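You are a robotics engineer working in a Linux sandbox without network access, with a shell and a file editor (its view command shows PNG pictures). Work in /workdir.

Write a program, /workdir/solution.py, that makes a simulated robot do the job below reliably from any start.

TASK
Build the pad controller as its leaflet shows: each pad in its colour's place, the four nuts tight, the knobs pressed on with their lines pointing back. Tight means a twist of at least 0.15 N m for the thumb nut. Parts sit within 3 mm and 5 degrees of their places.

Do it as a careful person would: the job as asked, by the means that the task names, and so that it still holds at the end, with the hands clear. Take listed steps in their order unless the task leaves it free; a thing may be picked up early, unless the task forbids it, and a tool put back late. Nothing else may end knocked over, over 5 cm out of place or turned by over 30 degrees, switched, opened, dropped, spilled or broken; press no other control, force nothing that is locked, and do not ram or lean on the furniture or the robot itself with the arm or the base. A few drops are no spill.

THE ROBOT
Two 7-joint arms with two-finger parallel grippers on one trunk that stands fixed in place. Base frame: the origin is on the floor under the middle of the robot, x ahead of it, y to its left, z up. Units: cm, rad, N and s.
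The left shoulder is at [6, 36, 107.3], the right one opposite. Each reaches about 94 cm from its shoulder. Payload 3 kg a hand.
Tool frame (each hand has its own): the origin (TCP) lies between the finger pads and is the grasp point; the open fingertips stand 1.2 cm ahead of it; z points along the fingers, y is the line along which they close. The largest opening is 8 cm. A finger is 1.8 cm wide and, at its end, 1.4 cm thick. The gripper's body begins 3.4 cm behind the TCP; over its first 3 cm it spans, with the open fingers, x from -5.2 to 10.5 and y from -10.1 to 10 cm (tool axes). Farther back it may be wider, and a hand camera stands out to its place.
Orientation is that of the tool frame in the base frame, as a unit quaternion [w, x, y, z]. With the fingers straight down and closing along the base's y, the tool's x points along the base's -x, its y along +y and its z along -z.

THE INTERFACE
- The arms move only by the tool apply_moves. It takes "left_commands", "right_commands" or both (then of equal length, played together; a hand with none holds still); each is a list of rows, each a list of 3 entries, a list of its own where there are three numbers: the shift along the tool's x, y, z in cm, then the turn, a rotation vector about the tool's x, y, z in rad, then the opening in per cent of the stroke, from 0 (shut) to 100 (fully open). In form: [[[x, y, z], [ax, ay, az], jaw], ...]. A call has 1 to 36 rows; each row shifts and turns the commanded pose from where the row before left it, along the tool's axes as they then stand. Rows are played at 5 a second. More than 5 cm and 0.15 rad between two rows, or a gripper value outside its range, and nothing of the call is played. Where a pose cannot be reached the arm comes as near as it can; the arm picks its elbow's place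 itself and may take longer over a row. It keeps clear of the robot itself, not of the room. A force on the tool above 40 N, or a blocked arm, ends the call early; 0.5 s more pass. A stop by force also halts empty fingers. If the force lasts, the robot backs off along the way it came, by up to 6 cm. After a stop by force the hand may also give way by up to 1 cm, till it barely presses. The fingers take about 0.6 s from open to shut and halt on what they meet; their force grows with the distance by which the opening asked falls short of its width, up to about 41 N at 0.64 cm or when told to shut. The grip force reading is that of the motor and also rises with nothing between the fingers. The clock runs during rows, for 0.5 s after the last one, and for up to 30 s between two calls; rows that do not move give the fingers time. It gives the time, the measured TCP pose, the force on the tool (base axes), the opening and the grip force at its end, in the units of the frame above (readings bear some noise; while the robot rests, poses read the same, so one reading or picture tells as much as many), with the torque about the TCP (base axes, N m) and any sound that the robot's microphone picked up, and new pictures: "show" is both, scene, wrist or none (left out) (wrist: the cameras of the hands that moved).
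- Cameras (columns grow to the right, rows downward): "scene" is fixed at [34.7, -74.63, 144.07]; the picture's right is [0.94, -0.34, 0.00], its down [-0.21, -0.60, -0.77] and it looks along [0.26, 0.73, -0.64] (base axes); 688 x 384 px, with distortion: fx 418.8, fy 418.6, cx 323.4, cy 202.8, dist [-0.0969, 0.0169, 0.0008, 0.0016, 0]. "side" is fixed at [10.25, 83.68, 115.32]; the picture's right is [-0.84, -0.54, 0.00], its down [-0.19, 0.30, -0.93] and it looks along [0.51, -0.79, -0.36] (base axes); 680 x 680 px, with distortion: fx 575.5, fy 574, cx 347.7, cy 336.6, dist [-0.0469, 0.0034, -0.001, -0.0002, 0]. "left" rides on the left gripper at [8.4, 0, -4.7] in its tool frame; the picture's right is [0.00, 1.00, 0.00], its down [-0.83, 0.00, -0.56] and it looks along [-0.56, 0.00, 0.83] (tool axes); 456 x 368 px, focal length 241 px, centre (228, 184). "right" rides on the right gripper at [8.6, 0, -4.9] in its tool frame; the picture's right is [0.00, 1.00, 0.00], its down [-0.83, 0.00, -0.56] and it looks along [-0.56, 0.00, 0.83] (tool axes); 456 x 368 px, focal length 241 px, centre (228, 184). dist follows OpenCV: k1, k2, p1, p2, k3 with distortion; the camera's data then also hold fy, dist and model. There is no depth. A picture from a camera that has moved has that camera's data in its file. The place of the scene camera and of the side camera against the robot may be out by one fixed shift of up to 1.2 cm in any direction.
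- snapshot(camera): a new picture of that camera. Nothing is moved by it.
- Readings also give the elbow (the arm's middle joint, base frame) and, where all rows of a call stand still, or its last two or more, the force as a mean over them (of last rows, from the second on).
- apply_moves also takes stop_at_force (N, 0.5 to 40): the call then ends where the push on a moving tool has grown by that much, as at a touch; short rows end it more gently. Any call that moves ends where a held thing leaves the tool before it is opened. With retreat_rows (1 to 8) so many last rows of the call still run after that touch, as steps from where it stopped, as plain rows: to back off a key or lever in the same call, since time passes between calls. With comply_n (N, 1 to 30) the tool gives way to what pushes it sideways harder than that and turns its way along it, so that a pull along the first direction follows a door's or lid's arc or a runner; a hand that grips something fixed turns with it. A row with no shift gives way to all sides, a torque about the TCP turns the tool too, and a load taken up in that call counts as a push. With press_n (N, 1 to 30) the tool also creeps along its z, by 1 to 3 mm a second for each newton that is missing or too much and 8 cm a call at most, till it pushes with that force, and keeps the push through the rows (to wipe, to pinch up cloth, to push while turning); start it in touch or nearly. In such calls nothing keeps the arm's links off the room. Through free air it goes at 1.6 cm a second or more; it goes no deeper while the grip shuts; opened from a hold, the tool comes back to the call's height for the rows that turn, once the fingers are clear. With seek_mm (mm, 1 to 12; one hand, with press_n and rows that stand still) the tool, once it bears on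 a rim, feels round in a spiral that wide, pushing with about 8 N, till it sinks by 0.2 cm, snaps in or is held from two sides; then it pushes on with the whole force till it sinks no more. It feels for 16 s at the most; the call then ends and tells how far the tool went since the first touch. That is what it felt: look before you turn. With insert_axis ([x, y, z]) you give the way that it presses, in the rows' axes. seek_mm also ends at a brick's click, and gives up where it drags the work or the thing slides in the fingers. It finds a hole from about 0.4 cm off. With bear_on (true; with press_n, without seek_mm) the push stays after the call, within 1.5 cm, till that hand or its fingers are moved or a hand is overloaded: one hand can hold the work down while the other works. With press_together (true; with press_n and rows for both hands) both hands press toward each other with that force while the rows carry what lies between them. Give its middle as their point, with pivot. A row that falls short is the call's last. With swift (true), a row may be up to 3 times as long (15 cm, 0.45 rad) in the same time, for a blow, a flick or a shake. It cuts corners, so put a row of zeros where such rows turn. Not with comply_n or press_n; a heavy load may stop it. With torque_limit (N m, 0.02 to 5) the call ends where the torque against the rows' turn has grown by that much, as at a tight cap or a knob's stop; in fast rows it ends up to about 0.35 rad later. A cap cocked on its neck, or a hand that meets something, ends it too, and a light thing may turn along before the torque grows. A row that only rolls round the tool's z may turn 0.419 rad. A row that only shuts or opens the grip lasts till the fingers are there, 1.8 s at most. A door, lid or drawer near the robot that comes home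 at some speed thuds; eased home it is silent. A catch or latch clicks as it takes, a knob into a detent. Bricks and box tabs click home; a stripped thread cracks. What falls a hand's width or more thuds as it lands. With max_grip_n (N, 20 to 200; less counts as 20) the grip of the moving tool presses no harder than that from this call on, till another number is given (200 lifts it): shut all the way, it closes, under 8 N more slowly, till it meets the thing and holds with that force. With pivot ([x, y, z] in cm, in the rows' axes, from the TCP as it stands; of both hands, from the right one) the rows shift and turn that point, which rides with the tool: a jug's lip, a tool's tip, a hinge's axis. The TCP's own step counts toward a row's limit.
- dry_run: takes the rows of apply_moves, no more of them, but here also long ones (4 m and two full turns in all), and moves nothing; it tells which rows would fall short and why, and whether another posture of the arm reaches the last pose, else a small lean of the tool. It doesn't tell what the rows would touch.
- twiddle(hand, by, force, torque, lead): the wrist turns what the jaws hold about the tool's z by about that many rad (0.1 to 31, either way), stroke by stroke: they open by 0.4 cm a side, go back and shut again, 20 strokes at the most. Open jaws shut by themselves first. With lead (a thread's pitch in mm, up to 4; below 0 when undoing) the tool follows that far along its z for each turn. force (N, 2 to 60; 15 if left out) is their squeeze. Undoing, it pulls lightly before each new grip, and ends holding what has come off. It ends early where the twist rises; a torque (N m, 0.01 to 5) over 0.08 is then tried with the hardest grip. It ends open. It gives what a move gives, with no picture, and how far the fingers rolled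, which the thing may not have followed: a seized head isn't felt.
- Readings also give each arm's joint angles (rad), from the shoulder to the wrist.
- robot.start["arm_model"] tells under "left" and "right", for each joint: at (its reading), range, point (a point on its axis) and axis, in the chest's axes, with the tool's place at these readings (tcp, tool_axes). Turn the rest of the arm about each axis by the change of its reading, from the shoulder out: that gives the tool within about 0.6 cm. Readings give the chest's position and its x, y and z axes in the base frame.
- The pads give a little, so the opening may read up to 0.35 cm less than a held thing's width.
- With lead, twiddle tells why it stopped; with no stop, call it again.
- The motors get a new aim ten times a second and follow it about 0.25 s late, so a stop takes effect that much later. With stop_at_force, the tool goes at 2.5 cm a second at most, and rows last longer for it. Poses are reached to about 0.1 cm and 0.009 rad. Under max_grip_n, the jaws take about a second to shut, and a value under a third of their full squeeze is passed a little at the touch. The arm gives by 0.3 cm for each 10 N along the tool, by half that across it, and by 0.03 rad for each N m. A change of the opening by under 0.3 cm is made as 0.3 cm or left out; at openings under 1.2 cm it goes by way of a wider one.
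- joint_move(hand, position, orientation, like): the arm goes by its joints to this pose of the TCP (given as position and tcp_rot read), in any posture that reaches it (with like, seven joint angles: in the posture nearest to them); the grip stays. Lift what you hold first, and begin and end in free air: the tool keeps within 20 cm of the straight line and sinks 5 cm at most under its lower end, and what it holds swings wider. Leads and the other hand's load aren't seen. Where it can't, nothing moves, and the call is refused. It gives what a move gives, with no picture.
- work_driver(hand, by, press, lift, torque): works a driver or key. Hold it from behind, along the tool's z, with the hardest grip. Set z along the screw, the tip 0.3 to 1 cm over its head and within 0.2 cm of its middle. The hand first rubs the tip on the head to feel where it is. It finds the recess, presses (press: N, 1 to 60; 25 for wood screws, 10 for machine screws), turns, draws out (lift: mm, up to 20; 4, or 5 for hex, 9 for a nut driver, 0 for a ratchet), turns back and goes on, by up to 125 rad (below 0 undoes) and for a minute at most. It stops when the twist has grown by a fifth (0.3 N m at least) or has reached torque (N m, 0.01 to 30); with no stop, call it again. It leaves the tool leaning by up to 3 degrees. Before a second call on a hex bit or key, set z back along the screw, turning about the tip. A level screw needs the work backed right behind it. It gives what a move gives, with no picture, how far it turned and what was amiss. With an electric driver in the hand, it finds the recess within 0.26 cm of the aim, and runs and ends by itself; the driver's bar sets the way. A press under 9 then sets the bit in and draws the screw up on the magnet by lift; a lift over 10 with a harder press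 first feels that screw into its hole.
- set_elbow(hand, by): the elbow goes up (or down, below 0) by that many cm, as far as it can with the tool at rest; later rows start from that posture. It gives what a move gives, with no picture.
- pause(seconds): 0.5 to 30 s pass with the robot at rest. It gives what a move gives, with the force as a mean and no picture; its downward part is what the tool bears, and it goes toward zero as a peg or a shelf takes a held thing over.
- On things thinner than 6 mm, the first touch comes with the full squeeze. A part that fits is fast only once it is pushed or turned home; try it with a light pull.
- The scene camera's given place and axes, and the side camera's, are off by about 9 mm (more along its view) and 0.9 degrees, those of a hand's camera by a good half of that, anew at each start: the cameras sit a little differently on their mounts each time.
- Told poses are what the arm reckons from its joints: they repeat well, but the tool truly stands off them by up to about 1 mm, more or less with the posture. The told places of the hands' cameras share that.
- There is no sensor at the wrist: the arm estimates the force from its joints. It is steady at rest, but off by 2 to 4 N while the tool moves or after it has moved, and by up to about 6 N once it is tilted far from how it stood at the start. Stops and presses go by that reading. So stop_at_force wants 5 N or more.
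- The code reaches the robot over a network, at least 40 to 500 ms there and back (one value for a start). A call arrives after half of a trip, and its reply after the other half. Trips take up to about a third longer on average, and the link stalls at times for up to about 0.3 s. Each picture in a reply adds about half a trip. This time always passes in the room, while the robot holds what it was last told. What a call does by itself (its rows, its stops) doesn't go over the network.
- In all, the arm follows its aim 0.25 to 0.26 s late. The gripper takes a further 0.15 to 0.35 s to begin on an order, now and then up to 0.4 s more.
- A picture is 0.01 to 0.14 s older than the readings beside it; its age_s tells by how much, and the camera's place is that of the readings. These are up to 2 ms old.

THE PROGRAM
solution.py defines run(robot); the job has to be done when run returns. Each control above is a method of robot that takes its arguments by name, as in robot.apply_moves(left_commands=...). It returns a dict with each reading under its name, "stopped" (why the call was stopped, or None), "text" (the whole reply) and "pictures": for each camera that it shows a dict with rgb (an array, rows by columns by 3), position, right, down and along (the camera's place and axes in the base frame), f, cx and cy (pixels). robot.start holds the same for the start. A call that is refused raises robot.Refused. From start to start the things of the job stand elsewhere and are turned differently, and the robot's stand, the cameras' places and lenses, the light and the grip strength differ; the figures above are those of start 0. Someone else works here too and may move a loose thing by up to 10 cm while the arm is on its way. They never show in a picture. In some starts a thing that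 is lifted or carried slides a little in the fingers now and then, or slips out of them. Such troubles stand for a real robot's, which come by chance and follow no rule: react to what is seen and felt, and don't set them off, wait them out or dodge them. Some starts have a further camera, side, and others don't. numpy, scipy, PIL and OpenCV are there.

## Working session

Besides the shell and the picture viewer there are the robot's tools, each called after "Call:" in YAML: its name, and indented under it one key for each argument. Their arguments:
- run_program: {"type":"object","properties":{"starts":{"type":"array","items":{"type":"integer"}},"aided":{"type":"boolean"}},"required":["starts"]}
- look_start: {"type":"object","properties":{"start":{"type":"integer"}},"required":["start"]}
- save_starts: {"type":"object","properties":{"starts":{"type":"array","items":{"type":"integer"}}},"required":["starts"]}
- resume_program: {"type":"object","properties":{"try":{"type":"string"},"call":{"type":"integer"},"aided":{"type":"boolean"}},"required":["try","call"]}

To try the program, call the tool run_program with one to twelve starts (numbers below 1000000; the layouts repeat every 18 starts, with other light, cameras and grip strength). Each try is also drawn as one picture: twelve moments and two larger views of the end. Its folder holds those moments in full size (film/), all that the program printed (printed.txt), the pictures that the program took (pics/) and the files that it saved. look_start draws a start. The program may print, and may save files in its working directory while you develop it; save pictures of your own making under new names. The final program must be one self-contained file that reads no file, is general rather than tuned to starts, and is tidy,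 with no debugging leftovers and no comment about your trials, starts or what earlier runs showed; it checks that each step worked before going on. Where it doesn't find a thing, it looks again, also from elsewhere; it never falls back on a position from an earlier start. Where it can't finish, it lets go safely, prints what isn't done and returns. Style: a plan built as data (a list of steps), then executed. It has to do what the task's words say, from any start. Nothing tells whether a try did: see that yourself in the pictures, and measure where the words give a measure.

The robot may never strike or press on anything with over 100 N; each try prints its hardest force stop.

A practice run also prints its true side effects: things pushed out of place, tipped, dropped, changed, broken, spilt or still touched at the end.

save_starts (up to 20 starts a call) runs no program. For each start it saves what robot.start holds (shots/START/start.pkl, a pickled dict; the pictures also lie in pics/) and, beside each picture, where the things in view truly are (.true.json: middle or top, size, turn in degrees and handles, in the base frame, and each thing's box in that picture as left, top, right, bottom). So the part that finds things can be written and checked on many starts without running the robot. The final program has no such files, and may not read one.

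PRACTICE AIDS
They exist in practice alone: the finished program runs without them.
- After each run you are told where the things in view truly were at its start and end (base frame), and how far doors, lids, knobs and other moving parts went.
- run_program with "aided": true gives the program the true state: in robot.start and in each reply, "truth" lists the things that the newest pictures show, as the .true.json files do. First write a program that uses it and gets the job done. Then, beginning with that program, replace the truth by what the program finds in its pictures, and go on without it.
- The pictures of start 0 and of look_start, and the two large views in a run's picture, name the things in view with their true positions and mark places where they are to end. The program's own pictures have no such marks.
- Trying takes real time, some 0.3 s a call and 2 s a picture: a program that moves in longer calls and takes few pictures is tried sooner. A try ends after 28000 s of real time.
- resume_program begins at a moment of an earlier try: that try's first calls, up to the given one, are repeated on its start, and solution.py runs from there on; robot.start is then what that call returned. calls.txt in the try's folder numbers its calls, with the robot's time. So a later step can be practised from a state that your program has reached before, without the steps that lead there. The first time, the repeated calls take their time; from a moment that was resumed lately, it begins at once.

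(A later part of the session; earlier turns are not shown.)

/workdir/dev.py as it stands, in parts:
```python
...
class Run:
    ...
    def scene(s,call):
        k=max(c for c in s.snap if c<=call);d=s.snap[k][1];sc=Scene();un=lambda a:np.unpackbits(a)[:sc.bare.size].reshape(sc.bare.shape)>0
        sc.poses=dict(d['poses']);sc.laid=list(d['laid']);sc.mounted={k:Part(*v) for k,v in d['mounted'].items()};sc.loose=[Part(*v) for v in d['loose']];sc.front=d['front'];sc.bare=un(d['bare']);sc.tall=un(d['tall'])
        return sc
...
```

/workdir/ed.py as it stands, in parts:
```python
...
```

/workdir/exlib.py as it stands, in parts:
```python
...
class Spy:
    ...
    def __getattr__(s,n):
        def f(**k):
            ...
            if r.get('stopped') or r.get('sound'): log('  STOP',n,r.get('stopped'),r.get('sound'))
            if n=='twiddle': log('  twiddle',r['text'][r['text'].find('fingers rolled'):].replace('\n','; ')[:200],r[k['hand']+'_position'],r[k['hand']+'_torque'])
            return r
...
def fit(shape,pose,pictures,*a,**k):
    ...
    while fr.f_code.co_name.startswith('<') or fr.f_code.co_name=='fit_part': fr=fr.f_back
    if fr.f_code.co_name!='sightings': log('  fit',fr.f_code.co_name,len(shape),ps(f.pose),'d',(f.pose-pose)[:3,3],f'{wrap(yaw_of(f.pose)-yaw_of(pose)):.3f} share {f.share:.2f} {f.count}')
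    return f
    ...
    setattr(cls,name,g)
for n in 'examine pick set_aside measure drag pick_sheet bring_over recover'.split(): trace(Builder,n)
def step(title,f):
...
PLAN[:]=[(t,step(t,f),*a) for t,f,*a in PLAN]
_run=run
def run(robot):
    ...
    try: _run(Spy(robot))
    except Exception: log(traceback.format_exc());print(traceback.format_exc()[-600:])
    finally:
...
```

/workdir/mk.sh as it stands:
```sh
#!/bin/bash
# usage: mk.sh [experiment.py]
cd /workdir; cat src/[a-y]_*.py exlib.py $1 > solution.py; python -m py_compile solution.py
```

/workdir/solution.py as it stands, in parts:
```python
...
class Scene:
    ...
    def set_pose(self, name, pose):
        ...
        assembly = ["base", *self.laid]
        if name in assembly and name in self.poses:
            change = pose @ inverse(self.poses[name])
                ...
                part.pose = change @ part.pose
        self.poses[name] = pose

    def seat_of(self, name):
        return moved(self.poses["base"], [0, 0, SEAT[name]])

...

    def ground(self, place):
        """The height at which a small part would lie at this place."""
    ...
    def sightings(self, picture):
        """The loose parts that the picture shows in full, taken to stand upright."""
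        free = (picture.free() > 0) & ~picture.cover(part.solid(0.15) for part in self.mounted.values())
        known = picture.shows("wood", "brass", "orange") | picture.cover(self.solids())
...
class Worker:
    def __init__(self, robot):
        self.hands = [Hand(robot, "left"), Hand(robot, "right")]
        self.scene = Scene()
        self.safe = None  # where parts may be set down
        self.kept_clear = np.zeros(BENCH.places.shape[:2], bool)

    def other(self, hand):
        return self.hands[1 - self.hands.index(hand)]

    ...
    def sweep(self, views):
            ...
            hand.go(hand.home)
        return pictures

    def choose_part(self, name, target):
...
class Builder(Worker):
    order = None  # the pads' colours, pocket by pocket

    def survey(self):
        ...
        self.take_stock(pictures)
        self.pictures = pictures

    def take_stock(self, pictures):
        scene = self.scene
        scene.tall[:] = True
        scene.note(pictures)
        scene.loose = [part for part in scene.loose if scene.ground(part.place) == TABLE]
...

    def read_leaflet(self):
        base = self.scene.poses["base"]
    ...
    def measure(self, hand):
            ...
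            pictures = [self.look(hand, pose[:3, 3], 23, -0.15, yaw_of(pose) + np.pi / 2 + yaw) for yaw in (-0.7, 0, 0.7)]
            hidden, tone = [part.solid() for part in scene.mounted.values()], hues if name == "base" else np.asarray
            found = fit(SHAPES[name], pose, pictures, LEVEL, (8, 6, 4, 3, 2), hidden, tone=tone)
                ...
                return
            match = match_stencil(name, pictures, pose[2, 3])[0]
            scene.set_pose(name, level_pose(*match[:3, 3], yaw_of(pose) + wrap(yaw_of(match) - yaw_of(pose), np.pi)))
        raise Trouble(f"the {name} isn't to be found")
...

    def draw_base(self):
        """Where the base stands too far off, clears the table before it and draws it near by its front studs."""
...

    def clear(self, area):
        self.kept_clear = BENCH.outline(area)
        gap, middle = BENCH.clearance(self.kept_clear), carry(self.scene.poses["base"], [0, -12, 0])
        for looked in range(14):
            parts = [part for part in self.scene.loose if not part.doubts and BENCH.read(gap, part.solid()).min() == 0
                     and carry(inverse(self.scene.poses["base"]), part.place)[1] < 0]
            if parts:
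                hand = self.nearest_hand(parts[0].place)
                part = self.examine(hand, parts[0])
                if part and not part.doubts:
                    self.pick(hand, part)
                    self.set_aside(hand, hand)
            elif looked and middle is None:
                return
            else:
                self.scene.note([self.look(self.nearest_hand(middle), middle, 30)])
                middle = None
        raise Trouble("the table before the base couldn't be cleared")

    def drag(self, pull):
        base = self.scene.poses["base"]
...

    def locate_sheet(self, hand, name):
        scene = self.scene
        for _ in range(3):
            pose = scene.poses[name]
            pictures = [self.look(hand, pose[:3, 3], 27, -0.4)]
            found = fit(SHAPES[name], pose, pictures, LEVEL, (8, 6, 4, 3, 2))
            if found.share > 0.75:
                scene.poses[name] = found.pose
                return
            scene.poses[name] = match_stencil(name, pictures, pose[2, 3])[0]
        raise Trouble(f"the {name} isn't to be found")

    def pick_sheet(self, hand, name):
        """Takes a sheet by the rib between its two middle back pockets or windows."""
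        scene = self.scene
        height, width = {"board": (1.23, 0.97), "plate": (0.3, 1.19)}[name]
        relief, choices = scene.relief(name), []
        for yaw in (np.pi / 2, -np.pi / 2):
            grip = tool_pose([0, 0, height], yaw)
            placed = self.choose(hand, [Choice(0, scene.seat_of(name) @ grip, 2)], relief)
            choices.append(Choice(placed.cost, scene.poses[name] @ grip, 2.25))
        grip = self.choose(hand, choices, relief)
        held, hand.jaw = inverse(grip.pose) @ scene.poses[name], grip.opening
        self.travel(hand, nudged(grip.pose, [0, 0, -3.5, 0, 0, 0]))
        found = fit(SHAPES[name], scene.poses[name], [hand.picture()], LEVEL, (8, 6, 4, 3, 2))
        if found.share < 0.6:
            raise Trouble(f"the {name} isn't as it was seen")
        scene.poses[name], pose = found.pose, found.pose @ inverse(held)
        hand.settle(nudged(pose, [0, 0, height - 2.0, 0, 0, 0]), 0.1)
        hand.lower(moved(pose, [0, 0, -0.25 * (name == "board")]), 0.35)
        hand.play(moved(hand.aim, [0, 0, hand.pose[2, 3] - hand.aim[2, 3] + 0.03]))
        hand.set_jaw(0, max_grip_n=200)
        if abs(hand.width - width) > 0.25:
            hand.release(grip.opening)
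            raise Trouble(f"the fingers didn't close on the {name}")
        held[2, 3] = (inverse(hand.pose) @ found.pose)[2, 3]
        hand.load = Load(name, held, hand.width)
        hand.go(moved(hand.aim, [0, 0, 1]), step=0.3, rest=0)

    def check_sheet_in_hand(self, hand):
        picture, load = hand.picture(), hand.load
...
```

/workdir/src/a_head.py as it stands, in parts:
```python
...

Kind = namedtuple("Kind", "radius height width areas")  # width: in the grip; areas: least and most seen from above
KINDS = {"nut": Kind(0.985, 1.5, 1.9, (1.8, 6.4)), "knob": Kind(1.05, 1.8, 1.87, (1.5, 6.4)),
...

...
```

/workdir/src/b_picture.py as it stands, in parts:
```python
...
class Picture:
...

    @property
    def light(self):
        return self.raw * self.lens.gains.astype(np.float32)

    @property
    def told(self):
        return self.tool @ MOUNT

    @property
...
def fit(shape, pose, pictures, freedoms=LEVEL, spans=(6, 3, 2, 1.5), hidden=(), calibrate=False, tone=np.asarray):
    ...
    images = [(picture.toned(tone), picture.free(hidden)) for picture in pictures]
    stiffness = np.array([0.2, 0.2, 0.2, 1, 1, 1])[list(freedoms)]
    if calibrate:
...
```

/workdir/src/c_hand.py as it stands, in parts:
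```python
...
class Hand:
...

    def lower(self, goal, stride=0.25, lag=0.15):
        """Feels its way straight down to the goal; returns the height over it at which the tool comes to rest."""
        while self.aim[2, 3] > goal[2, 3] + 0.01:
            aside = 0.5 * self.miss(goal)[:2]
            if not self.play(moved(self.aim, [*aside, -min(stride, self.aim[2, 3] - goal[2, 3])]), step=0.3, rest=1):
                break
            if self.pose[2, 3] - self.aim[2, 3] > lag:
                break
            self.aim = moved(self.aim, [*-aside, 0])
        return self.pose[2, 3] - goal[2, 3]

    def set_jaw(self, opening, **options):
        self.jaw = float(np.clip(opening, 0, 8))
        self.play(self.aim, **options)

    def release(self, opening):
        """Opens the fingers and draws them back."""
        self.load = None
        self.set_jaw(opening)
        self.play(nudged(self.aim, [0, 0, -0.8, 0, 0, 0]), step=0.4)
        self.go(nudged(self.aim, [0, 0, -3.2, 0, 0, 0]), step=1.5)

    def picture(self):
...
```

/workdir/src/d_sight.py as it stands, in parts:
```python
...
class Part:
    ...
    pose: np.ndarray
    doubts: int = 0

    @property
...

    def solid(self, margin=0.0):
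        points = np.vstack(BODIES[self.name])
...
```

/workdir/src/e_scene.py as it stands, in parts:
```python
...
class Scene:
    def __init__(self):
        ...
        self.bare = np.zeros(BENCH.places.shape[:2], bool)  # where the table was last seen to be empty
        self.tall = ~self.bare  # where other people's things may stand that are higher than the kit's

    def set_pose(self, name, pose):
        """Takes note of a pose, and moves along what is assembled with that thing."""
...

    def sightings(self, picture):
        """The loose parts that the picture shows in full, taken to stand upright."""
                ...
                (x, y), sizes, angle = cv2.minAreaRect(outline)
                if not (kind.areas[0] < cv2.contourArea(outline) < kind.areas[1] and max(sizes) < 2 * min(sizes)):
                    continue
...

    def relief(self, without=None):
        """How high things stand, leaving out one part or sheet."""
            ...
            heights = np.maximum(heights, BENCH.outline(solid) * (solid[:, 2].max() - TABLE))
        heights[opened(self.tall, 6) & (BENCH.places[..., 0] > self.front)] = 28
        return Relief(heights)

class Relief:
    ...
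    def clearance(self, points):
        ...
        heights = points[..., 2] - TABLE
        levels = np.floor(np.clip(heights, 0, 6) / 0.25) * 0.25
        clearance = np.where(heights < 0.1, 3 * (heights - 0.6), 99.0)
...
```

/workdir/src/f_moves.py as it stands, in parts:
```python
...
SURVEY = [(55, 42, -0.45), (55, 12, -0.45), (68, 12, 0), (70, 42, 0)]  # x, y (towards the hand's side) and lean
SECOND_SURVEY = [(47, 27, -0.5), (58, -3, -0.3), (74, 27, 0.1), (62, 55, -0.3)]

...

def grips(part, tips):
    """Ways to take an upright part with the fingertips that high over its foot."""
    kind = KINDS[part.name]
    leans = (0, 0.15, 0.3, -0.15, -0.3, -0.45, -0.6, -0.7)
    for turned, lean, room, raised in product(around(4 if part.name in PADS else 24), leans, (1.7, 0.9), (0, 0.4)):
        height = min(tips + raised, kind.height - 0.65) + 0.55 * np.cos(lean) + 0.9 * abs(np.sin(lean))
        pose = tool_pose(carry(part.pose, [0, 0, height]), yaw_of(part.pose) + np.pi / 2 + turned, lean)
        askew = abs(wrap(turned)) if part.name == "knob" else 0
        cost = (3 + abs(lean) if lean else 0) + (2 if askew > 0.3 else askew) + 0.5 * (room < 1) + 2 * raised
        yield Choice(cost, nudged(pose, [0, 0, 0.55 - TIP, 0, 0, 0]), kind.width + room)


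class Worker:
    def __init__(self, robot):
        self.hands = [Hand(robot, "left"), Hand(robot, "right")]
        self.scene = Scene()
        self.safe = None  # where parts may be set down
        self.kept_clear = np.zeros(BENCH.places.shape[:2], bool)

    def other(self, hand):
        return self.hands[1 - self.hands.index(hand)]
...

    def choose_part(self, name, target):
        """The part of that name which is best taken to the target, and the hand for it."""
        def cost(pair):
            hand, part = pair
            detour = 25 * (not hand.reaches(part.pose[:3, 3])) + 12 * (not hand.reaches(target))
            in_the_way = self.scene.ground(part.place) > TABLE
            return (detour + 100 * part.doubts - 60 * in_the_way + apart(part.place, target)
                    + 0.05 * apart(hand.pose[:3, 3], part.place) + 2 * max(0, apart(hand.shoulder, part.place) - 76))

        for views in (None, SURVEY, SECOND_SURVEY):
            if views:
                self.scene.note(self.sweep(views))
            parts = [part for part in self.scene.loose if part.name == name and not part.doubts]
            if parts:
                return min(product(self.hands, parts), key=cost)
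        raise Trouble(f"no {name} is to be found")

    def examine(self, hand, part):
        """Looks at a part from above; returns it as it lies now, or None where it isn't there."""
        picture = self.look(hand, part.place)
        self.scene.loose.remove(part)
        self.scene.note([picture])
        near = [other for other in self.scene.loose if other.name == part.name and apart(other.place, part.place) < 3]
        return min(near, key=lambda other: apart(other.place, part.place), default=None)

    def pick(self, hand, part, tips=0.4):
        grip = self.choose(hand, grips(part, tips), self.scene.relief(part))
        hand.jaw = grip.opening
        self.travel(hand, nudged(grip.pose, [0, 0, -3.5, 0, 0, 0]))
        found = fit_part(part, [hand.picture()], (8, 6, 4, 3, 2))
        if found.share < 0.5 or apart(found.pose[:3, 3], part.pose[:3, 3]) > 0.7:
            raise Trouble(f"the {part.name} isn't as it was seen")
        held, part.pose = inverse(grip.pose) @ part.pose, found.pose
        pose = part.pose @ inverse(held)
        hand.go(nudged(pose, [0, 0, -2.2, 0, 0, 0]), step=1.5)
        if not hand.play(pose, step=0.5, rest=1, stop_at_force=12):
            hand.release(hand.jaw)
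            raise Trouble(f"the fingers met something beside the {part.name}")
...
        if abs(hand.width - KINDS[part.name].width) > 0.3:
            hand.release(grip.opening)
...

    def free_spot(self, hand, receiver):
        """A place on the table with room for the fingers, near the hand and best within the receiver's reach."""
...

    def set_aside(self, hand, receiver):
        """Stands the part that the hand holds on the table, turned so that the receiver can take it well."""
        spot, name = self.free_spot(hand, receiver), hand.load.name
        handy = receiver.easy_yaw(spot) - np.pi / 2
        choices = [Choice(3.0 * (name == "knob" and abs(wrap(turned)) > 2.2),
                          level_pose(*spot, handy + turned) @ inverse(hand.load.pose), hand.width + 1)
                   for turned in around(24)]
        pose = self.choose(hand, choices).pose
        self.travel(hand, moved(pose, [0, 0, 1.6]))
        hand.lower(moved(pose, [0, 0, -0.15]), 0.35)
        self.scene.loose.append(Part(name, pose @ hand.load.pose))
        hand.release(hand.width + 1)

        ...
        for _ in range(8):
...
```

```bash
cd /workdir; python - <<'EOF'
from ed import *
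sub(B,'np.array([0.2, 0.2, 0.2, 1, 1, 1])','np.array([0.2, 0.2, 0.2, 10, 10, 10])')
sub(A,'''Kind = namedtuple("Kind", "radius height width areas")  # width: in the grip; areas: least and most seen from above
KINDS = {"nut": Kind(0.985, 1.5, 1.9, (1.8, 6.4)), "knob": Kind(1.05, 1.8, 1.87, (1.5, 6.4)),
         **{colour: Kind(1.62, 1.5, 2.85, (6.5, 17)) for colour in PADS}}''','''Kind = namedtuple("Kind", "radius height width areas")  # width: in the grip; areas: least and most seen from above
KINDS = {"nut": Kind(0.985, 1.5, 1.9, (1.2, 7.5)), "knob": Kind(1.05, 1.8, 1.87, (1.5, 7.5)),
         **dict.fromkeys(PADS, Kind(1.62, 1.5, 2.85, (3.5, 19)))}''')
# ---- hand
cut(C,'    def lower(self','    def set_jaw','''    def lower(self, goal, stride=0.25, lag=0.15):
        """Feels its way straight down to the goal; returns the height over it at which the tool comes to rest."""
        while self.aim[2, 3] > goal[2, 3] + 0.01:
            aside = 0.4 * self.miss(goal)[:2]
            if not self.play(moved(self.aim, [*aside, -min(stride, self.aim[2, 3] - goal[2, 3])]), step=0.3, rest=1):
                break
            if self.pose[2, 3] - self.aim[2, 3] > lag:
                break
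        return self.pose[2, 3] - goal[2, 3]

    def wiggle(self, goal, radius, twist):
        """Circles round the goal's place under a light push, so that a hole finds its pin."""
        middle = moved(goal, [0, 0, self.pose[2, 3] - 0.22 - goal[2, 3]])
        swings = np.sin(np.linspace(0, np.pi, 30)) ** 0.5
        self.play(*(swung(middle, size * np.r_[radius * np.cos(angle), radius * np.sin(angle), 0, 0, 0,
                                               twist * np.sin(1.6 * angle)])
                    for size, angle in zip(swings, 0.7 * np.arange(30))), rest=1)

    def ease_off(self):
        self.play(moved(self.aim, [0, 0, self.pose[2, 3] - self.aim[2, 3]]))

''')
# ---- scene
cut(E,'        self.tall = ','    def set_pose','''        self.ceiling = np.full(self.bare.shape, 28.0)  # the height that things are known to stay under

''')
cut(E,'                if not (kind.areas[0]','    def relief','''                if not (kind.areas[0] < cv2.contourArea(outline) < kind.areas[1] and max(sizes) < 2.6 * min(sizes)):
                    continue
                inside = cv2.fillPoly(np.zeros(mask.shape, np.uint8), [contour], 1) > 0
                if not rim[inside].any() and known[grown(inside, 13) & ~grown(inside, 7)].mean() > 0.5:
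                    found = fit_part(Part(name, level_pose(x, y, ground, np.radians(angle))), [picture], (4, 3, 2, 1.5))
                    holed = name in PADS and not mask[~grown(~inside, 9)].all()
                    yield Part(name, found.pose, int(found.share < 0.6) + int(found.share < 0.3) + int(holed))

    def note(self, pictures, first=False):
        """Brings the loose parts and the maps up to date. But at first, a part that turns up anew is in doubt."""
        fresh, bare, in_view = [], False, False
        for picture in pictures:
            parts = list(self.sightings(picture))
            fresh += [(100 * part.doubts + np.linalg.norm(part.place - picture.eye[:3, 3]), part) for part in parts]
            free, low = picture.free(), picture.shows("wood", "brass", "orange") & ~picture.woodwork
            solids = self.solids() + [part.solid(0.4) for part in [*parts, *self.mounted.values()]]
            low = free * ~grown(opened(~(low | grown(picture.cover(solids), 7)), 3), 3)
            for height in (7.0, 3.5):
                self.ceiling[(sample(low, BENCH.pixels(picture, TABLE + height)) > 0) & (self.ceiling > height)] = height
            pixels = BENCH.pixels(picture, TABLE + 0.6)
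            near = np.linalg.norm(BENCH.places - picture.eye[:2, 3], axis=-1) < picture.eye[2, 3] - TABLE
            in_view |= near & (sample(free, pixels) > 0)
            bare |= near & (sample((picture.shows("wood") & ~picture.woodwork) * free, pixels) > 0)
        self.bare = np.where(in_view, ~opened(~bare, 2), self.bare)
        inner, earlier, self.loose = BENCH.clearance(~in_view), [] if first else self.loose, []
        for _, part in sorted(fresh, key=lambda pair: pair[0]):
            if not any(part.is_near(other, 1.7) for other in self.loose):
                known = next((other for other in earlier if part.is_near(other, 0.7)), None)
                if known is None:
                    part.doubts += not first
                elif part.doubts == 0 or known.doubts:
                    known.pose = part.pose
                self.loose.append(known or part)
        self.loose += [part for part in earlier if BENCH.read(inner, part.place) < 3.5
                       and not any(part.is_near(other, 1.7) for other in self.loose)]

''')
sub(E,'''        heights[opened(self.tall, 6) & (BENCH.places[..., 0] > self.front)] = 28
''','''        for under, height in ((3.5, 7.0), (7.0, 28.0)):
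            heights[opened(self.ceiling > under, 6) & (BENCH.places[..., 0] > self.front)] = height
''')
sub(E,'np.clip(heights, 0, 6)','np.clip(heights, 0, 7)')
sub(E,'''    def sightings(self''','''    def is_on_base(self, place, margin=0.0):
        return (abs(carry(inverse(self.poses["base"]), place)[:2]) < np.add(SHEET, margin)).all()

    def sightings(self''')
sub(D,'''    def solid(self, margin''','''    @property
    def upright(self):
        return tilt_of(self.pose) < 0.2

    def is_near(self, other, distance):
        return self.name == other.name and apart(self.place, other.place) < distance

    def solid(self, margin''')
sub(D,'''    doubts: int = 0
''','''    doubts: int = 0  # above 0, it may lie askew or be something else
''')
# ---- moves
cut(F,'def grips','class Worker','''def grips(part, tips):
    """Ways to take a part with the fingertips that high over what it lies on; the nearer to its axis, the better."""
    kind, axis, ground = KINDS[part.name], part.pose[:3, 2], part.solid()[:, 2].min()
    upward = axis / axis[2] if abs(axis[2]) > 0.6 else np.array([0, 0, 1])
    spins = around(4 if part.name in PADS else 24 if part.upright else 48)
    ways = -np.stack([np.cos(spins), np.sin(spins)], axis=1) @ part.pose[:3, :2].T
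    for (spin, way), lean, room, raised in product(zip(spins, ways), LEANS, (1.7, 0.9), (0, 0.4)):
        if abs(way[2]) < abs(ways[:, 2]).min() + 0.03:
            height = ground + min(tips + raised, kind.height - 0.65) + 0.55 * np.cos(lean) + 0.9 * abs(np.sin(lean))
            pose = tool_pose(part.place + max(0, height - part.place[2]) * upward, np.arctan2(-way[0], way[1]), lean)
            slant = np.arccos(np.clip(-pose[:3, 2] @ axis, -1, 1))
            if part.upright:
                askew = abs(wrap(spin)) if part.name == "knob" else 0
                cost = (3 + slant if lean else 0) + (2 if askew > 0.3 else askew)
            else:
                cost = 4 * slant
            yield Choice(cost + 0.5 * (room < 1) + 2 * raised, nudged(pose, [0, 0, 0.55 - TIP, 0, 0, 0]), kind.width + room)


''')
sub(F,'''SECOND_SURVEY =''','''LEANS = (0, 0.15, 0.3, 0.38, -0.15, -0.3, -0.45, -0.6, -0.75)  # below 0, the camera is on the upper side
SECOND_SURVEY =''')
cut(F,'    def choose_part','    def free_spot','''    def choose_part(self, name, target):
        """The part of that name which is best taken to the target, and the hand for it."""
        def cost(pair):
            hand, part = pair
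            detour = 25 * (not hand.reaches(part.pose[:3, 3])) + 12 * (not hand.reaches(target))
            return (detour + 100 * part.doubts + apart(part.place, target) + 0.05 * apart(hand.pose[:3, 3], part.place)
                    + 2 * max(0, apart(hand.shoulder, part.place) - 76))

        for views, doubts in ((None, 1), (SURVEY, 2), (SECOND_SURVEY, 4)):
            if views:
                self.scene.note(self.sweep(views))
            parts = [part for part in self.scene.loose if part.name == name and part.doubts <= doubts
                     and BENCH.read(BENCH.clearance(self.safe), part.place) < 18]
            if parts:
                return min(product(self.hands, parts), key=cost)
        raise Trouble(f"no {name} is to be found")

    def examine(self, hand, part):
        """Looks at a part from above, and from more sides if it is in doubt; whether it is there."""
        scene = self.scene
        pictures = [self.look(hand, part.place)]
        scene.note(pictures)
        if part not in scene.loose:
            return False
        if part.doubts or fit_part(part, pictures).share < 0.6:
            yaw = hand.easy_yaw(part.place)
            pictures += [self.look(hand, part.place, 18, 0, yaw + turned) for turned in (-2.0, 0, 2.0)]
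            found = fit_any_way(part, pictures)
            if found.share < 0.55:
                scene.loose.remove(part)
                return False
            part.pose, part.doubts = found.pose, 1
            if part.upright and abs(found.pose[2, 3] - TABLE) < 0.2:
                part.pose, part.doubts = level_pose(*found.pose[:2, 3], TABLE, yaw_of(found.pose)), 0
        return True

    def pick(self, hand, part, tips=0.4):
        grip = self.choose(hand, grips(part, tips if part.upright else 0.25), self.scene.relief(part))
        hand.jaw = grip.opening
        self.travel(hand, nudged(grip.pose, [0, 0, -3.5, 0, 0, 0]))
        found = fit_part(part, [hand.picture()], (8, 6, 4, 3, 2))
        seen = Part(part.name, found.pose)
        if found.share < 0.45 or not part.is_near(seen, 0.7):
            part.doubts = 1
            raise Trouble(f"the {part.name} isn't as it was seen")
        turned = wrap(yaw_of(found.pose) - yaw_of(part.pose)) * (part.upright and part.name != "nut")
        pose, part.pose = swung(grip.pose, np.r_[seen.place - part.place, 0, 0, turned]), found.pose
        hand.go(nudged(pose, [0, 0, -2.2, 0, 0, 0]), step=1.5)
        if not hand.play(pose, step=0.5, rest=1, stop_at_force=12):
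            hand.release(hand.jaw)
            part.doubts = 1
            raise Trouble(f"the fingers met something beside the {part.name}")
        hand.set_jaw(0, max_grip_n=20 if part.name in PADS else 200)
        if abs(hand.width - KINDS[part.name].width) > (0.5 if part.doubts else 0.3):
            hand.release(grip.opening)
            part.doubts = 1
            raise Trouble(f"the fingers didn't close on the {part.name}")
        self.scene.loose.remove(part)
        held = inverse(pose) @ part.pose
        held[[0, 2], 3] = (inverse(hand.pose) @ part.pose)[[0, 2], 3]
        hand.load = Load(part.name, held, hand.width)
        hand.go(moved(hand.aim, [0, 0, 1]), step=0.5, rest=0)

''')
cut(F,'    def set_aside',None,'''    def set_aside(self, hand, receiver):
        """Puts the part that the hand holds on the table, as upright as can be, and so that the receiver can take it."""
        spot, load = self.free_spot(hand, receiver), hand.load
        lowest = np.vstack([load_solid(load), corners((-0.9, 0.9), (-2.4, 2.4), (TIP + 0.15,))])
        choices = []
        for yaw, lean in product(around(24), LEANS):
            pose = tool_pose(spot, yaw, lean)
            part = Part(load.name, pose @ load.pose)
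            awkward = load.name == "knob" and abs(wrap(yaw_of(part.pose) + np.pi / 2 - receiver.easy_yaw(spot))) > 2.2
            pose = moved(pose, [*(spot - part.place)[:2], TABLE - carry(pose, lowest)[:, 2].min()])
            choices.append(Choice(8 * tilt_of(part.pose) + awkward, pose, hand.width + 1))
        pose = self.choose(hand, choices).pose
        self.travel(hand, moved(pose, [0, 0, 1.6]))
        hand.lower(moved(pose, [0, 0, -0.1]), 0.35)
        part = Part(load.name, hand.pose @ load.pose)
        yaw, doubts = yaw_of(part.pose), int(tilt_of(part.pose) > 0.1)
        self.scene.loose.append(Part(load.name, level_pose(*spot, yaw), doubts))
        hand.release(hand.width + 1)

    def fetch(self, name, target, tips=0.4):
        """Takes up a part in a grip that suits the target, setting it down on the way where that is needed."""
        for _ in range(14):
            hand, part = self.choose_part(name, target)
            if not self.examine(hand, part):
                continue
            self.pick(hand, part, tips if hand.reaches(target) else 0.4)
            held = hand.load.pose
            if hand.reaches(target) and not part.doubts and held[2, 2] < -0.995 and (name != "knob" or held[0, 1] < -0.95):
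                return hand
            self.set_aside(hand, hand if hand.reaches(target) else self.other(hand))
        raise Trouble(f"no {name} could be taken up as it is needed")

    def retrieve(self, hand, name, place):
        """Looks for a part that has fallen near this place, and takes it off the controller if it lies there."""
        scene, tried = self.scene, [part for part in self.scene.loose if not part.doubts]
        for distance, lean, yaw in ((26, -0.6, None), (26, -0.1, 1.5), (26, -0.1, -1.5)):
            scene.note([self.look(hand, [*place[:2], TABLE + 2], distance, lean, yaw and hand.easy_yaw(place) + yaw)])
            parts = [part for part in scene.loose if part.name == name and part not in tried]
            for part in sorted(parts, key=lambda part: 10 * part.doubts + apart(part.place, place))[:3]:
                tried.append(part)
                if self.examine(hand, part):
                    if scene.is_on_base(part.place, 2):
                        self.pick(hand, part)
                        self.set_aside(hand, hand)
                    return


''')
EOF
```

```text
(no output)
```

```bash
cd /workdir; python - <<'EOF'
from ed import *
sub(E,'if part.is_near(other, 0.7)), None)','if part.is_near(other, 1.7 if other.doubts else 0.7)), None)')
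sub(F,'''        pictures = [self.look(hand, part.place)]
        scene.note(pictures)
        if part not in scene.loose:
            return False
''','''        pictures, earlier = [self.look(hand, part.place)], scene.loose
        scene.note(pictures)
        if part not in scene.loose:
            for other in scene.loose:
                if other not in earlier and other.is_near(part, 12):
                    other.doubts = max(1, other.doubts - 1)
            return False
''')
sub(G,'''    order = None  # the pads' colours, pocket by pocket
''','''    def __init__(self, robot):
        super().__init__(robot)
        self.done = set()  # the goals of the plan that have been reached
        self.overview = []  # the first pictures
        self.order = None  # the pads' colours, pocket by pocket
        self.trestles = {}  # where the sheets lay at first
        self.stray = set()  # the sheets that have been let go where they don't belong
''')
sub(G,'''        self.pictures = pictures
''','''        self.overview, self.trestles = pictures, {name: scene.poses[name] for name in THICKNESS}
''')
sub(G,'self.pictures','self.overview')
sub(G,'''        scene.tall[:] = True
        scene.note(pictures)''','''        scene.ceiling[:] = 28
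        scene.note(pictures, first=True)''')
sub(G,'''                return
            match = match_stencil''','''                return pictures
            match = match_stencil''')
cut(G,'    def clear(self','    def drag','''    def clear(self, area):
        """Moves the parts that lie before the base out of this area."""
        scene, self.kept_clear = self.scene, BENCH.outline(area)
        middle, checked = carry(scene.poses["base"], [0, -12, 0]), False
        for _ in range(20):
            parts = [part for part in scene.loose if part.doubts < 2 and BENCH.read(self.kept_clear, part.solid()).any()
                     and carry(inverse(scene.poses["base"]), part.place)[1] < -6]
            if parts:
                hand, checked = self.nearest_hand(parts[0].place), False
                if self.examine(hand, parts[0]):
                    self.pick(hand, parts[0])
                    self.set_aside(hand, hand)
            elif checked:
                return
            else:
                scene.note([self.look(self.nearest_hand(middle), middle, 30)])
                checked = True
        raise Trouble("the table before the base couldn't be cleared")

''')
cut(G,'    def locate_sheet',None,'''    def locate_sheet(self, hand, name):
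        """Finds a sheet on its trestle or, failing that, wherever and however it lies."""
        scene, shape = self.scene, SHAPES[name]
        pictures = [self.look(hand, scene.poses[name][:3, 3], 27, -0.4)]
        found = fit(shape, scene.poses[name], pictures, LEVEL, (8, 6, 4, 3, 2))
        for _ in range(0 if found.share > 0.75 and name not in self.stray else 3):
            pose = match_stencil(name, pictures[-2:], TABLE + 2.5)[0]
            pictures = [self.look(hand, pose[:3, 3], 29, lean, hand.easy_yaw(pose[:3, 3]) + turned)
                        for lean, turned in ((-0.3, -1.2), (-0.3, 1.2), (-0.6, 0))]
            pose = match_stencil(name, pictures[-1:], TABLE + 2.5)[0]
            starts = [nudged(pose, [0, 0, rise, *tilt, 0]) for rise in (-1.5, 0, 1.5)
                      for tilt in ((0, 0), (0.2, 0), (-0.2, 0), (0, 0.12), (0, -0.12))]
            found = max((fit(shape, start, pictures, ANY, (14, 10, 8, 6, 4, 3, 2)) for start in starts),
                        key=lambda found: found.count)
            if found.share > 0.55:
                break
        if found.share <= 0.55:
            raise Trouble(f"the {name} isn't to be found")
        scene.poses[name] = found.pose

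    def pick_sheet(self, hand, name):
        """Takes a sheet by the rib between its two middle back pockets or windows."""
        scene = self.scene
        height, width = {"board": (1.23, 0.97), "plate": (0.8, 1.19)}[name]
        relief, choices = scene.relief(name), []
        for yaw in (np.pi / 2, -np.pi / 2):
            grip = tool_pose([0, 0, height], yaw)
            placed = self.choose(hand, [Choice(0, scene.seat_of(name) @ grip, 2)], relief)
            choices.append(Choice(placed.cost, scene.poses[name] @ grip, 2.25))
        grip = self.choose(hand, choices, relief)
        held, hand.jaw = inverse(grip.pose) @ scene.poses[name], grip.opening
        self.travel(hand, nudged(grip.pose, [0, 0, -3.5, 0, 0, 0]))
        found = fit(SHAPES[name], scene.poses[name], [hand.picture()], UPRIGHT, (8, 6, 4, 3, 2))
        if found.share < 0.5:
            raise Trouble(f"the {name} isn't as it was seen")
        scene.poses[name], pose = found.pose, found.pose @ inverse(held)
        hand.settle(nudged(pose, [0, 0, height - 1.8, 0, 0, 0]), 0.1)
        hand.lower(moved(pose, [0, 0, -0.25 * (name == "board")]), 0.35)
        hand.ease_off()
        hand.set_jaw(0, max_grip_n=200)
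        if abs(hand.width - width) > 0.25:
            hand.release(grip.opening)
            self.stray.add(name)
            raise Trouble(f"the fingers didn't close on the {name}")
        held[2, 3] = (inverse(hand.pose) @ found.pose)[2, 3]
        hand.load = Load(name, held, hand.width)
        self.stray.discard(name)
        hand.go(moved(hand.aim, [0, 0, 2.5 if scene.is_on_base(pose[:3, 3], 10) else 1]), step=0.3, rest=0)

    def check_sheet_in_hand(self, hand):
        picture, load = hand.picture(), hand.load
        starts = [nudged(picture.tool @ load.pose, [0, 0, -slide, 0, 0, 0]) for slide in (0, 0.4)]
        found = max((fit(SHAPES[load.name], start, [picture], ANY, (10, 7, 5, 3, 2)) for start in starts),
                    key=lambda found: found.count)
        if found.share < 0.6:
            raise Trouble(f"the {load.name} isn't in the fingers as it should be")
        hand.load = load._replace(pose=inverse(picture.tool) @ found.pose)

    def put_back(self, hand):
        """Lays the sheet that the hand holds on its trestle."""
        name = hand.load.name
        pose = self.trestles[name] @ inverse(hand.load.pose)
        self.travel(hand, moved(pose, [0, 0, 1.5]))
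        hand.lower(moved(pose, [0, 0, -0.2]), 0.35)
        self.scene.poses[name] = self.trestles[name]
        hand.release(hand.width + 0.6)

    def lay_sheet(self, name):
        scene = self.scene
        hand = self.nearest_hand(self.trestles[name][:3, 3])
        self.check_pads(self.measure(hand))
        self.locate_sheet(hand, name)
        self.pick_sheet(hand, name)
        seat = scene.seat_of(name)
        over = 2.45 + THICKNESS[name] + SEAT["board"] * (name == "plate") - SEAT[name]
        self.travel(hand, moved(seat @ inverse(hand.load.pose), [0, 0, over + 1.0]))
        self.check_sheet_in_hand(hand)
        pose = seat @ inverse(hand.load.pose)
        hand.settle(moved(pose, [0, 0, over + 0.15]))
        if name == "plate":  # the fingertips meet the pads before it is home; it drops the rest of the way
            pose[2, 3] = scene.poses["board"][2, 3] + KINDS["red"].height + TIP
        for radius in (0.08, 0.13, 0.18, 0.24):
            if hand.lower(moved(pose, [0, 0, -0.05])) < 0.25:
                break
            hand.wiggle(pose, radius, radius / 16)
        scene.poses[name] = hand.pose @ hand.load.pose
        self.stray.add(name)
        hand.release(hand.width + 0.6)
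        pictures = [hand.picture(), self.look(hand, seat[:3, 3], 20, -0.1, yaw_of(seat) + np.pi / 2 + 0.7)]
        found = fit(SHAPES[name], seat, pictures, ANY, (12, 8, 5, 3, 2), scene.mounted_solids())
        if found.share < 0.6 or abs(carry(found.pose, box((0, 0), SHEET, 0, 0))[:, 2] - seat[2, 3]).max() > 0.3:
            raise Trouble(f"the {name} doesn't lie flat on the base")
        scene.poses[name] = level_pose(*found.pose[:2, 3], seat[2, 3], yaw_of(found.pose))
        scene.laid.append(name)
        self.stray.discard(name)

    def bring_over(self, hand, spot, height, yaws, swing=0.0):
        """Holds the part over its spot on the top sheet; returns the pose that the part is to have there."""
        scene, name = self.scene, self.scene.laid[-1]
        relief, choices = scene.relief(), []
        for yaw in yaws:
            pose = scene.poses[name] @ level_pose(*spot, 0, yaw) @ inverse(hand.load.pose)
            ends = [nudged(pose, [0, 0, 0, 0, 0, roll]) for roll in (-swing, swing)]
            cost = 2 * relief.crowding(ends, hand.width + 0.8).sum() + 10 * max(map(hand.strain, ends)) if swing else 0
            choices.append(Choice(cost, pose, hand.width + 0.3))
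        pose = self.choose(hand, choices, relief).pose
        target = inverse(scene.poses[name]) @ pose @ hand.load.pose
        self.travel(hand, moved(pose, [0, 0, height]))
        picture = hand.picture()
        self.check_in_hand(hand, picture)
        hidden = [carry(picture.tool, load_solid(hand.load)), *scene.mounted_solids()]
        found = fit(SHAPES[name], scene.poses[name], [picture], UPRIGHT, (8, 6, 4, 3, 2), hidden)
        if found.share < 0.5 or abs(found.pose[2, 3] - scene.poses[name][2, 3]) > 0.3:
            raise Trouble(f"the {name} isn't where it was")
        scene.set_pose(name, found.pose)
        return found.pose @ target

    def check_in_hand(self, hand, picture):
        """Sees how far the part has slid in the fingers, and how a knob's line points."""
        load = hand.load
        starts = [Part(load.name, moved(picture.tool @ load.pose, [0, 0, -slide])) for slide in (0, 0.3, 0.6, 0.9)]
        found = max((fit_part(start, [picture], (4, 3, 2), (2, 5) if load.name == "knob" else (2,)) for start in starts),
                    key=lambda found: found.count)
        if found.share > 0.5:
            hand.load = load._replace(pose=inverse(picture.tool) @ found.pose)

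    def fit_on(self, hand, target, over, rest):
        """Lowers the held part from a height over its target till it rests no more than that far above it."""
        hand.settle(moved(target @ inverse(hand.load.pose), [0, 0, over]))
        for radius in (0.12, 0.2, 0.3, None):
            if hand.lower(moved(target @ inverse(hand.load.pose), [0, 0, -0.1]), 0.35) < rest + 0.1:
                return
            self.check_in_hand(hand, hand.picture())
            if (hand.pose @ hand.load.pose)[2, 3] < target[2, 3] + rest:
                return
            if radius:
                hand.wiggle(target @ inverse(hand.load.pose), radius, 0.03)
        raise Trouble(f"the {hand.load.name} doesn't go into its place")

    def sits(self, part, pictures):
        """Whether the pictures show the part where it is meant to be."""
        found = fit_part(part, pictures, (5, 3, 2))
        askew = abs(wrap(yaw_of(found.pose) - yaw_of(part.pose)))
        return found.share > 0.5 and apart(found.pose[:3, 3], part.pose[:3, 3]) < 0.25 and askew < 0.08

    def check_pads(self, pictures):
        for pocket, pad in list(self.scene.mounted.items()):
            if not self.sits(pad, pictures):
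                del self.scene.mounted[pocket]
                self.done.discard(pocket)
                self.fallen.append(pad)
                raise Trouble(f"a {pad.name} pad is out of its pocket")

    def seat_pad(self, pocket):
        scene, colour = self.scene, self.order[POCKETS.index(pocket)]
        neighbours = [np.subtract(spot, pocket) for spot in scene.mounted if apart(spot, pocket) < 5]
        hemmed_in = all(any(abs(step[axis]) > 1 for step in neighbours) for axis in (0, 1))
        hand = self.fetch(colour, carry(scene.poses["board"], [*pocket, 0]), 0.8 if hemmed_in else 0.4)
        pad = Part(colour, self.bring_over(hand, pocket, 2.7, around(4)))
        self.fit_on(hand, pad.pose, 1.65 if neighbours else 0.9, 0.17)
        hand.release(hand.width + 0.4)
        if not self.sits(pad, [hand.picture()]):
            self.fallen.append(pad)
            raise Trouble(f"the {colour} pad doesn't sit in its pocket")
        scene.mounted[pocket] = pad

    def screw_nut(self, stud):
        scene = self.scene
        hand = self.fetch("nut", carry(scene.poses["plate"], [*stud, 0]))
        nut = Part("nut", self.bring_over(hand, stud, 2.6, around(24), 0.9))
        self.fit_on(hand, nut.pose, 1.45, 0.75)
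        hand.load = None
        for _ in range(6):
            hand.read(hand.robot.twiddle(hand=hand.name, by=20, lead=0.8, torque=0.2))
            hand.aim, hand.jaw = hand.pose, hand.width
            if "rose to the torque" in hand.reply["text"]:
                break
        else:
            raise Trouble("the nut doesn't get tight")
        scene.mounted[stud] = nut
        hand.release(3.2)
        self.sits(nut, [hand.picture()])

    def press_knob(self, shaft):
        scene = self.scene
        hand = self.fetch("knob", carry(scene.poses["plate"], [*shaft, 0]), 0.5)
        knob = Part("knob", moved(self.bring_over(hand, shaft, 2.8, [0]), [0, 0, 0.13]))
        self.fit_on(hand, knob.pose, 1.6, 0.4)
        hand.lower(moved(knob.pose @ inverse(hand.load.pose), [0, 0, -1.2]), lag=1.0)
        hand.ease_off()
        scene.mounted[shaft] = knob
        hand.release(3.0)
        self.sits(knob, [hand.picture()])

    def recover(self):
        """Frees the hands, and sees to whatever has fallen or lies where it doesn't belong."""
        scene = self.scene
        for hand in self.hands:
            if hand.has_dropped():
                name, pose, hand.load = hand.load.name, hand.pose @ hand.load.pose, None
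                if name in KINDS:
                    self.fallen.append(Part(name, pose))
                else:
                    scene.poses[name] = pose
                    self.stray.add(name)
            if hand.load or hand.pose[2, 3] < TABLE + 9:
                hand.go(moved(hand.aim, [0, 0, np.clip(TABLE + 8 - hand.aim[2, 3], 0, 3)]), step=0.7)
            if hand.load:
                self.set_aside(hand, hand) if hand.load.name in KINDS else self.put_back(hand)
        while self.fallen:
            part = self.fallen.pop()
            self.retrieve(self.nearest_hand(part.place), part.name, part.place)
        for name in list(self.stray):
            hand = self.nearest_hand(self.trestles[name][:3, 3])
            self.locate_sheet(hand, name)
            self.pick_sheet(hand, name)
            self.put_back(hand)


Step = namedtuple("Step", "title action goal")
PLAN = [
    Step("find the parts", Builder.survey, "survey"),
    Step("read the leaflet", Builder.read_leaflet, "leaflet"),
    Step("bring the base within reach", Builder.draw_base, "base"),
    Step("lay the board on the base", Builder.lay_sheet, "board"),
    *(Step(f"seat pad {index + 1}", Builder.seat_pad, POCKETS[index]) for index in (0, 1, 2, 3, 4, 6, 7, 5)),
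    Step("lay the face plate over the pads", Builder.lay_sheet, "plate"),
    *(Step(f"tighten nut {index + 1}", Builder.screw_nut, STUDS[index]) for index in (0, 3, 1, 2)),
    *(Step(f"press on knob {index + 1}", Builder.press_knob, shaft) for index, shaft in enumerate(SHAFTS)),
]


def run(robot):
    builder, failures = Builder(robot), Counter()
    while (pending := [step for step in PLAN if step.goal not in builder.done]) and failures[pending[0].goal] < 6:
        step = pending[0]
        try:
            builder.recover()
            step.action(builder, step.goal)
            builder.done.add(step.goal)
        except (Trouble, robot.Refused) as trouble:
            print(f"{step.title}: {trouble}")
            failures[step.goal] += 1
    for hand in builder.hands:
        builder.park(hand)
    print("Not done: " + "; ".join(step.title for step in pending) if pending else "The controller is built.")
''')
sub(G,'''        self.stray = set()''','''        self.fallen = []  # the small parts that have been lost, where they were last known
        self.stray = set()''')
for n in ('survey','read_leaflet','draw_base'): sub(G,f'def {n}(self):',f'def {n}(self, _):')
sub(G,'[part.solid() for part in scene.mounted.values()], hues','scene.mounted_solids(), hues')
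sub(E,'''    def ground(self''','''    def mounted_solids(self, margin=0.0):
        return [part.solid(margin) for part in self.mounted.values()]

    def ground(self''')
sub(E,'picture.cover(part.solid(0.15) for part in self.mounted.values())','picture.cover(self.mounted_solids(0.15))')
sub(E,'[part.solid(0.4) for part in [*parts, *self.mounted.values()]]','self.mounted_solids(0.4) + [part.solid(0.4) for part in parts]')
sub(E,'''        self.poses[name] = pose

''','''        else:
            self.poses[name] = pose

''')
sub(E,'if name in assembly and name in self.poses:','if name in assembly:')
# debug library
X='/workdir/exlib.py'
cut(X,"for n in 'examine","_run=run",'''for n in 'examine pick set_aside measure drag pick_sheet bring_over retrieve locate_sheet put_back fit_on'.split(): trace(Builder,n)
for n in ('wiggle',): trace(Hand,n)
_fpart=fit_part
def fit_part(part,*a,**k):
    f=_fpart(part,*a,**k);n=sys._getframe(1).f_code.co_name
    if n in('pick','sits','examine'): log('  part',n,part.name,ps(f.pose),'d',(f.pose-part.pose)[:3,3],f'{wrap(yaw_of(f.pose)-yaw_of(part.pose)):.3f} share {f.share:.2f} {f.count}',tr(part.name,f.pose))
    return f
def tr(name,pose):
    T=[t for t in STATE.get('truth',[]) if name in t['name'] and 'centre' in t]
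    t=min(T,key=lambda t:apart(t['centre'],pose[:3,3]),default=None)
    return '' if t is None else f"true {np.array(t['centre']).round(2)} {t.get('yaw')}"
_faw=fit_any_way
def fit_any_way(part,pictures):
    f=_faw(part,pictures);log('  anyway',part.name,ps(f.pose),f'tilt {tilt_of(f.pose):.2f} share {f.share:.2f} {f.count}',tr(part.name,f.pose));return f
_cih=Builder.check_in_hand
def check_in_hand(b,hand,picture):
    o=hand.load;_cih(b,hand,picture);n=hand.load
    log('  inhand',n.name,'unseen' if n is o else '',n.pose[:3,3],'d',(n.pose-o.pose)[:3,3],turn_vector(n.pose[:3,:3]@o.pose[:3,:3].T))
Builder.check_in_hand=check_in_hand
_rec=Builder.recover
def recover(b):
    STATE['b']=b
    if RESTORE: restore(b,RESTORE.pop());raise Restored()
    STATE.setdefault('snap',{})[CALL[0]]=('',snapshot(b))
    try: _rec(b)
    except Trouble as t: log('!! in recover',t);raise
class Restored(Trouble): pass
Builder.recover=recover
def step(title,f):
    def g(b,*a):
        log('==',title,STATE.get('reply',{}).get('time_s'))
        try: return f(b,*a)
        except Trouble as t: log('!!',t);raise
    return g
def snapshot(b):
    s=b.scene;pk=np.packbits;P=lambda p:(p.name,p.pose,p.doubts)
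    return dict(poses=dict(s.poses),laid=list(s.laid),mounted={k:P(p) for k,p in s.mounted.items()},loose=[P(p) for p in s.loose],front=s.front,bare=pk(s.bare),ceiling=(s.ceiling*2).astype(np.uint8),safe=None if b.safe is None else pk(b.safe),kept=pk(b.kept_clear),
      order=b.order,done=set(b.done),trestles=dict(b.trestles),fallen=[P(p) for p in b.fallen],stray=set(b.stray),hands=[(h.lens.error,h.lens.gains,h.rise,h.jaw,h.aim,h.load and tuple(h.load)) for h in b.hands])
def restore(b,d):
    s=b.scene;un=lambda a:np.unpackbits(a)[:s.bare.size].reshape(s.bare.shape)>0
    s.poses,s.laid,s.front=d['poses'],d['laid'],d['front'];s.mounted={k:Part(*v) for k,v in d['mounted'].items()};s.loose=[Part(*v) for v in d['loose']];s.bare=un(d['bare']);s.ceiling=d['ceiling']/2
    b.safe,b.kept_clear,b.order,b.done,b.trestles,b.stray=un(d['safe']),un(d['kept']),d['order'],d['done'],d['trestles'],d['stray'];b.fallen=[Part(*v) for v in d['fallen']]
    for h,(e,g,rise,jaw,aim,load) in zip(b.hands,d['hands']):
        h.lens.error,h.lens.gains,h.rise,h.jaw,h.aim,h.load=e,g,rise,jaw,aim,load and Load(*load);h.read(h.reply)
RESTORE=[]
PLAN[:]=[Step(t,step(t,f),a) for t,f,a in PLAN]
''')
sub(X,"if fr.f_code.co_name!='sightings': log(","if fr.f_code.co_name not in('sightings','pick','sits','examine','fit_any_way','check_in_hand'): log(")
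sub(X,"r[k['hand']+'_position'],","r[k['hand']+'_position'],r[k['hand']+'_joint angles'][6],")
sub(X,"    except Exception: log(","    except SystemExit: pass\n    except Exception: log(")
sub('dev.py',"sc.tall=un(d['tall'])","sc.ceiling=d['ceiling']/2 if 'ceiling' in d else sc.ceiling")
open('mk.sh','w').write('''#!/bin/bash
# usage: [R=run:call] mk.sh [experiment.py]
cd /workdir; cat src/[a-y]_*.py exlib.py > solution.py
if [ -n "$R" ]; then python - >> solution.py <<EOP
import pickle,glob,zlib,base64
r,c="$R".split(':');d=pickle.load(open(glob.glob(f'runs/{r}*/debug.pk')[0],'rb'))['snap'][int(c)][1]
print(f"import zlib,base64\\\\nRESTORE.append(pickle.loads(zlib.decompress(base64.b64decode({base64.b64encode(zlib.compress(pickle.dumps(d)))}))));CALL[0]={c}")
EOP
fi
[ -n "$1" ] && cat $1 >> solution.py; python -m py_compile solution.py
''')
EOF
./mk.sh; python -m pyflakes solution.py 2>&1 | head
```

```text
python3.13: No module named pyflakes
```

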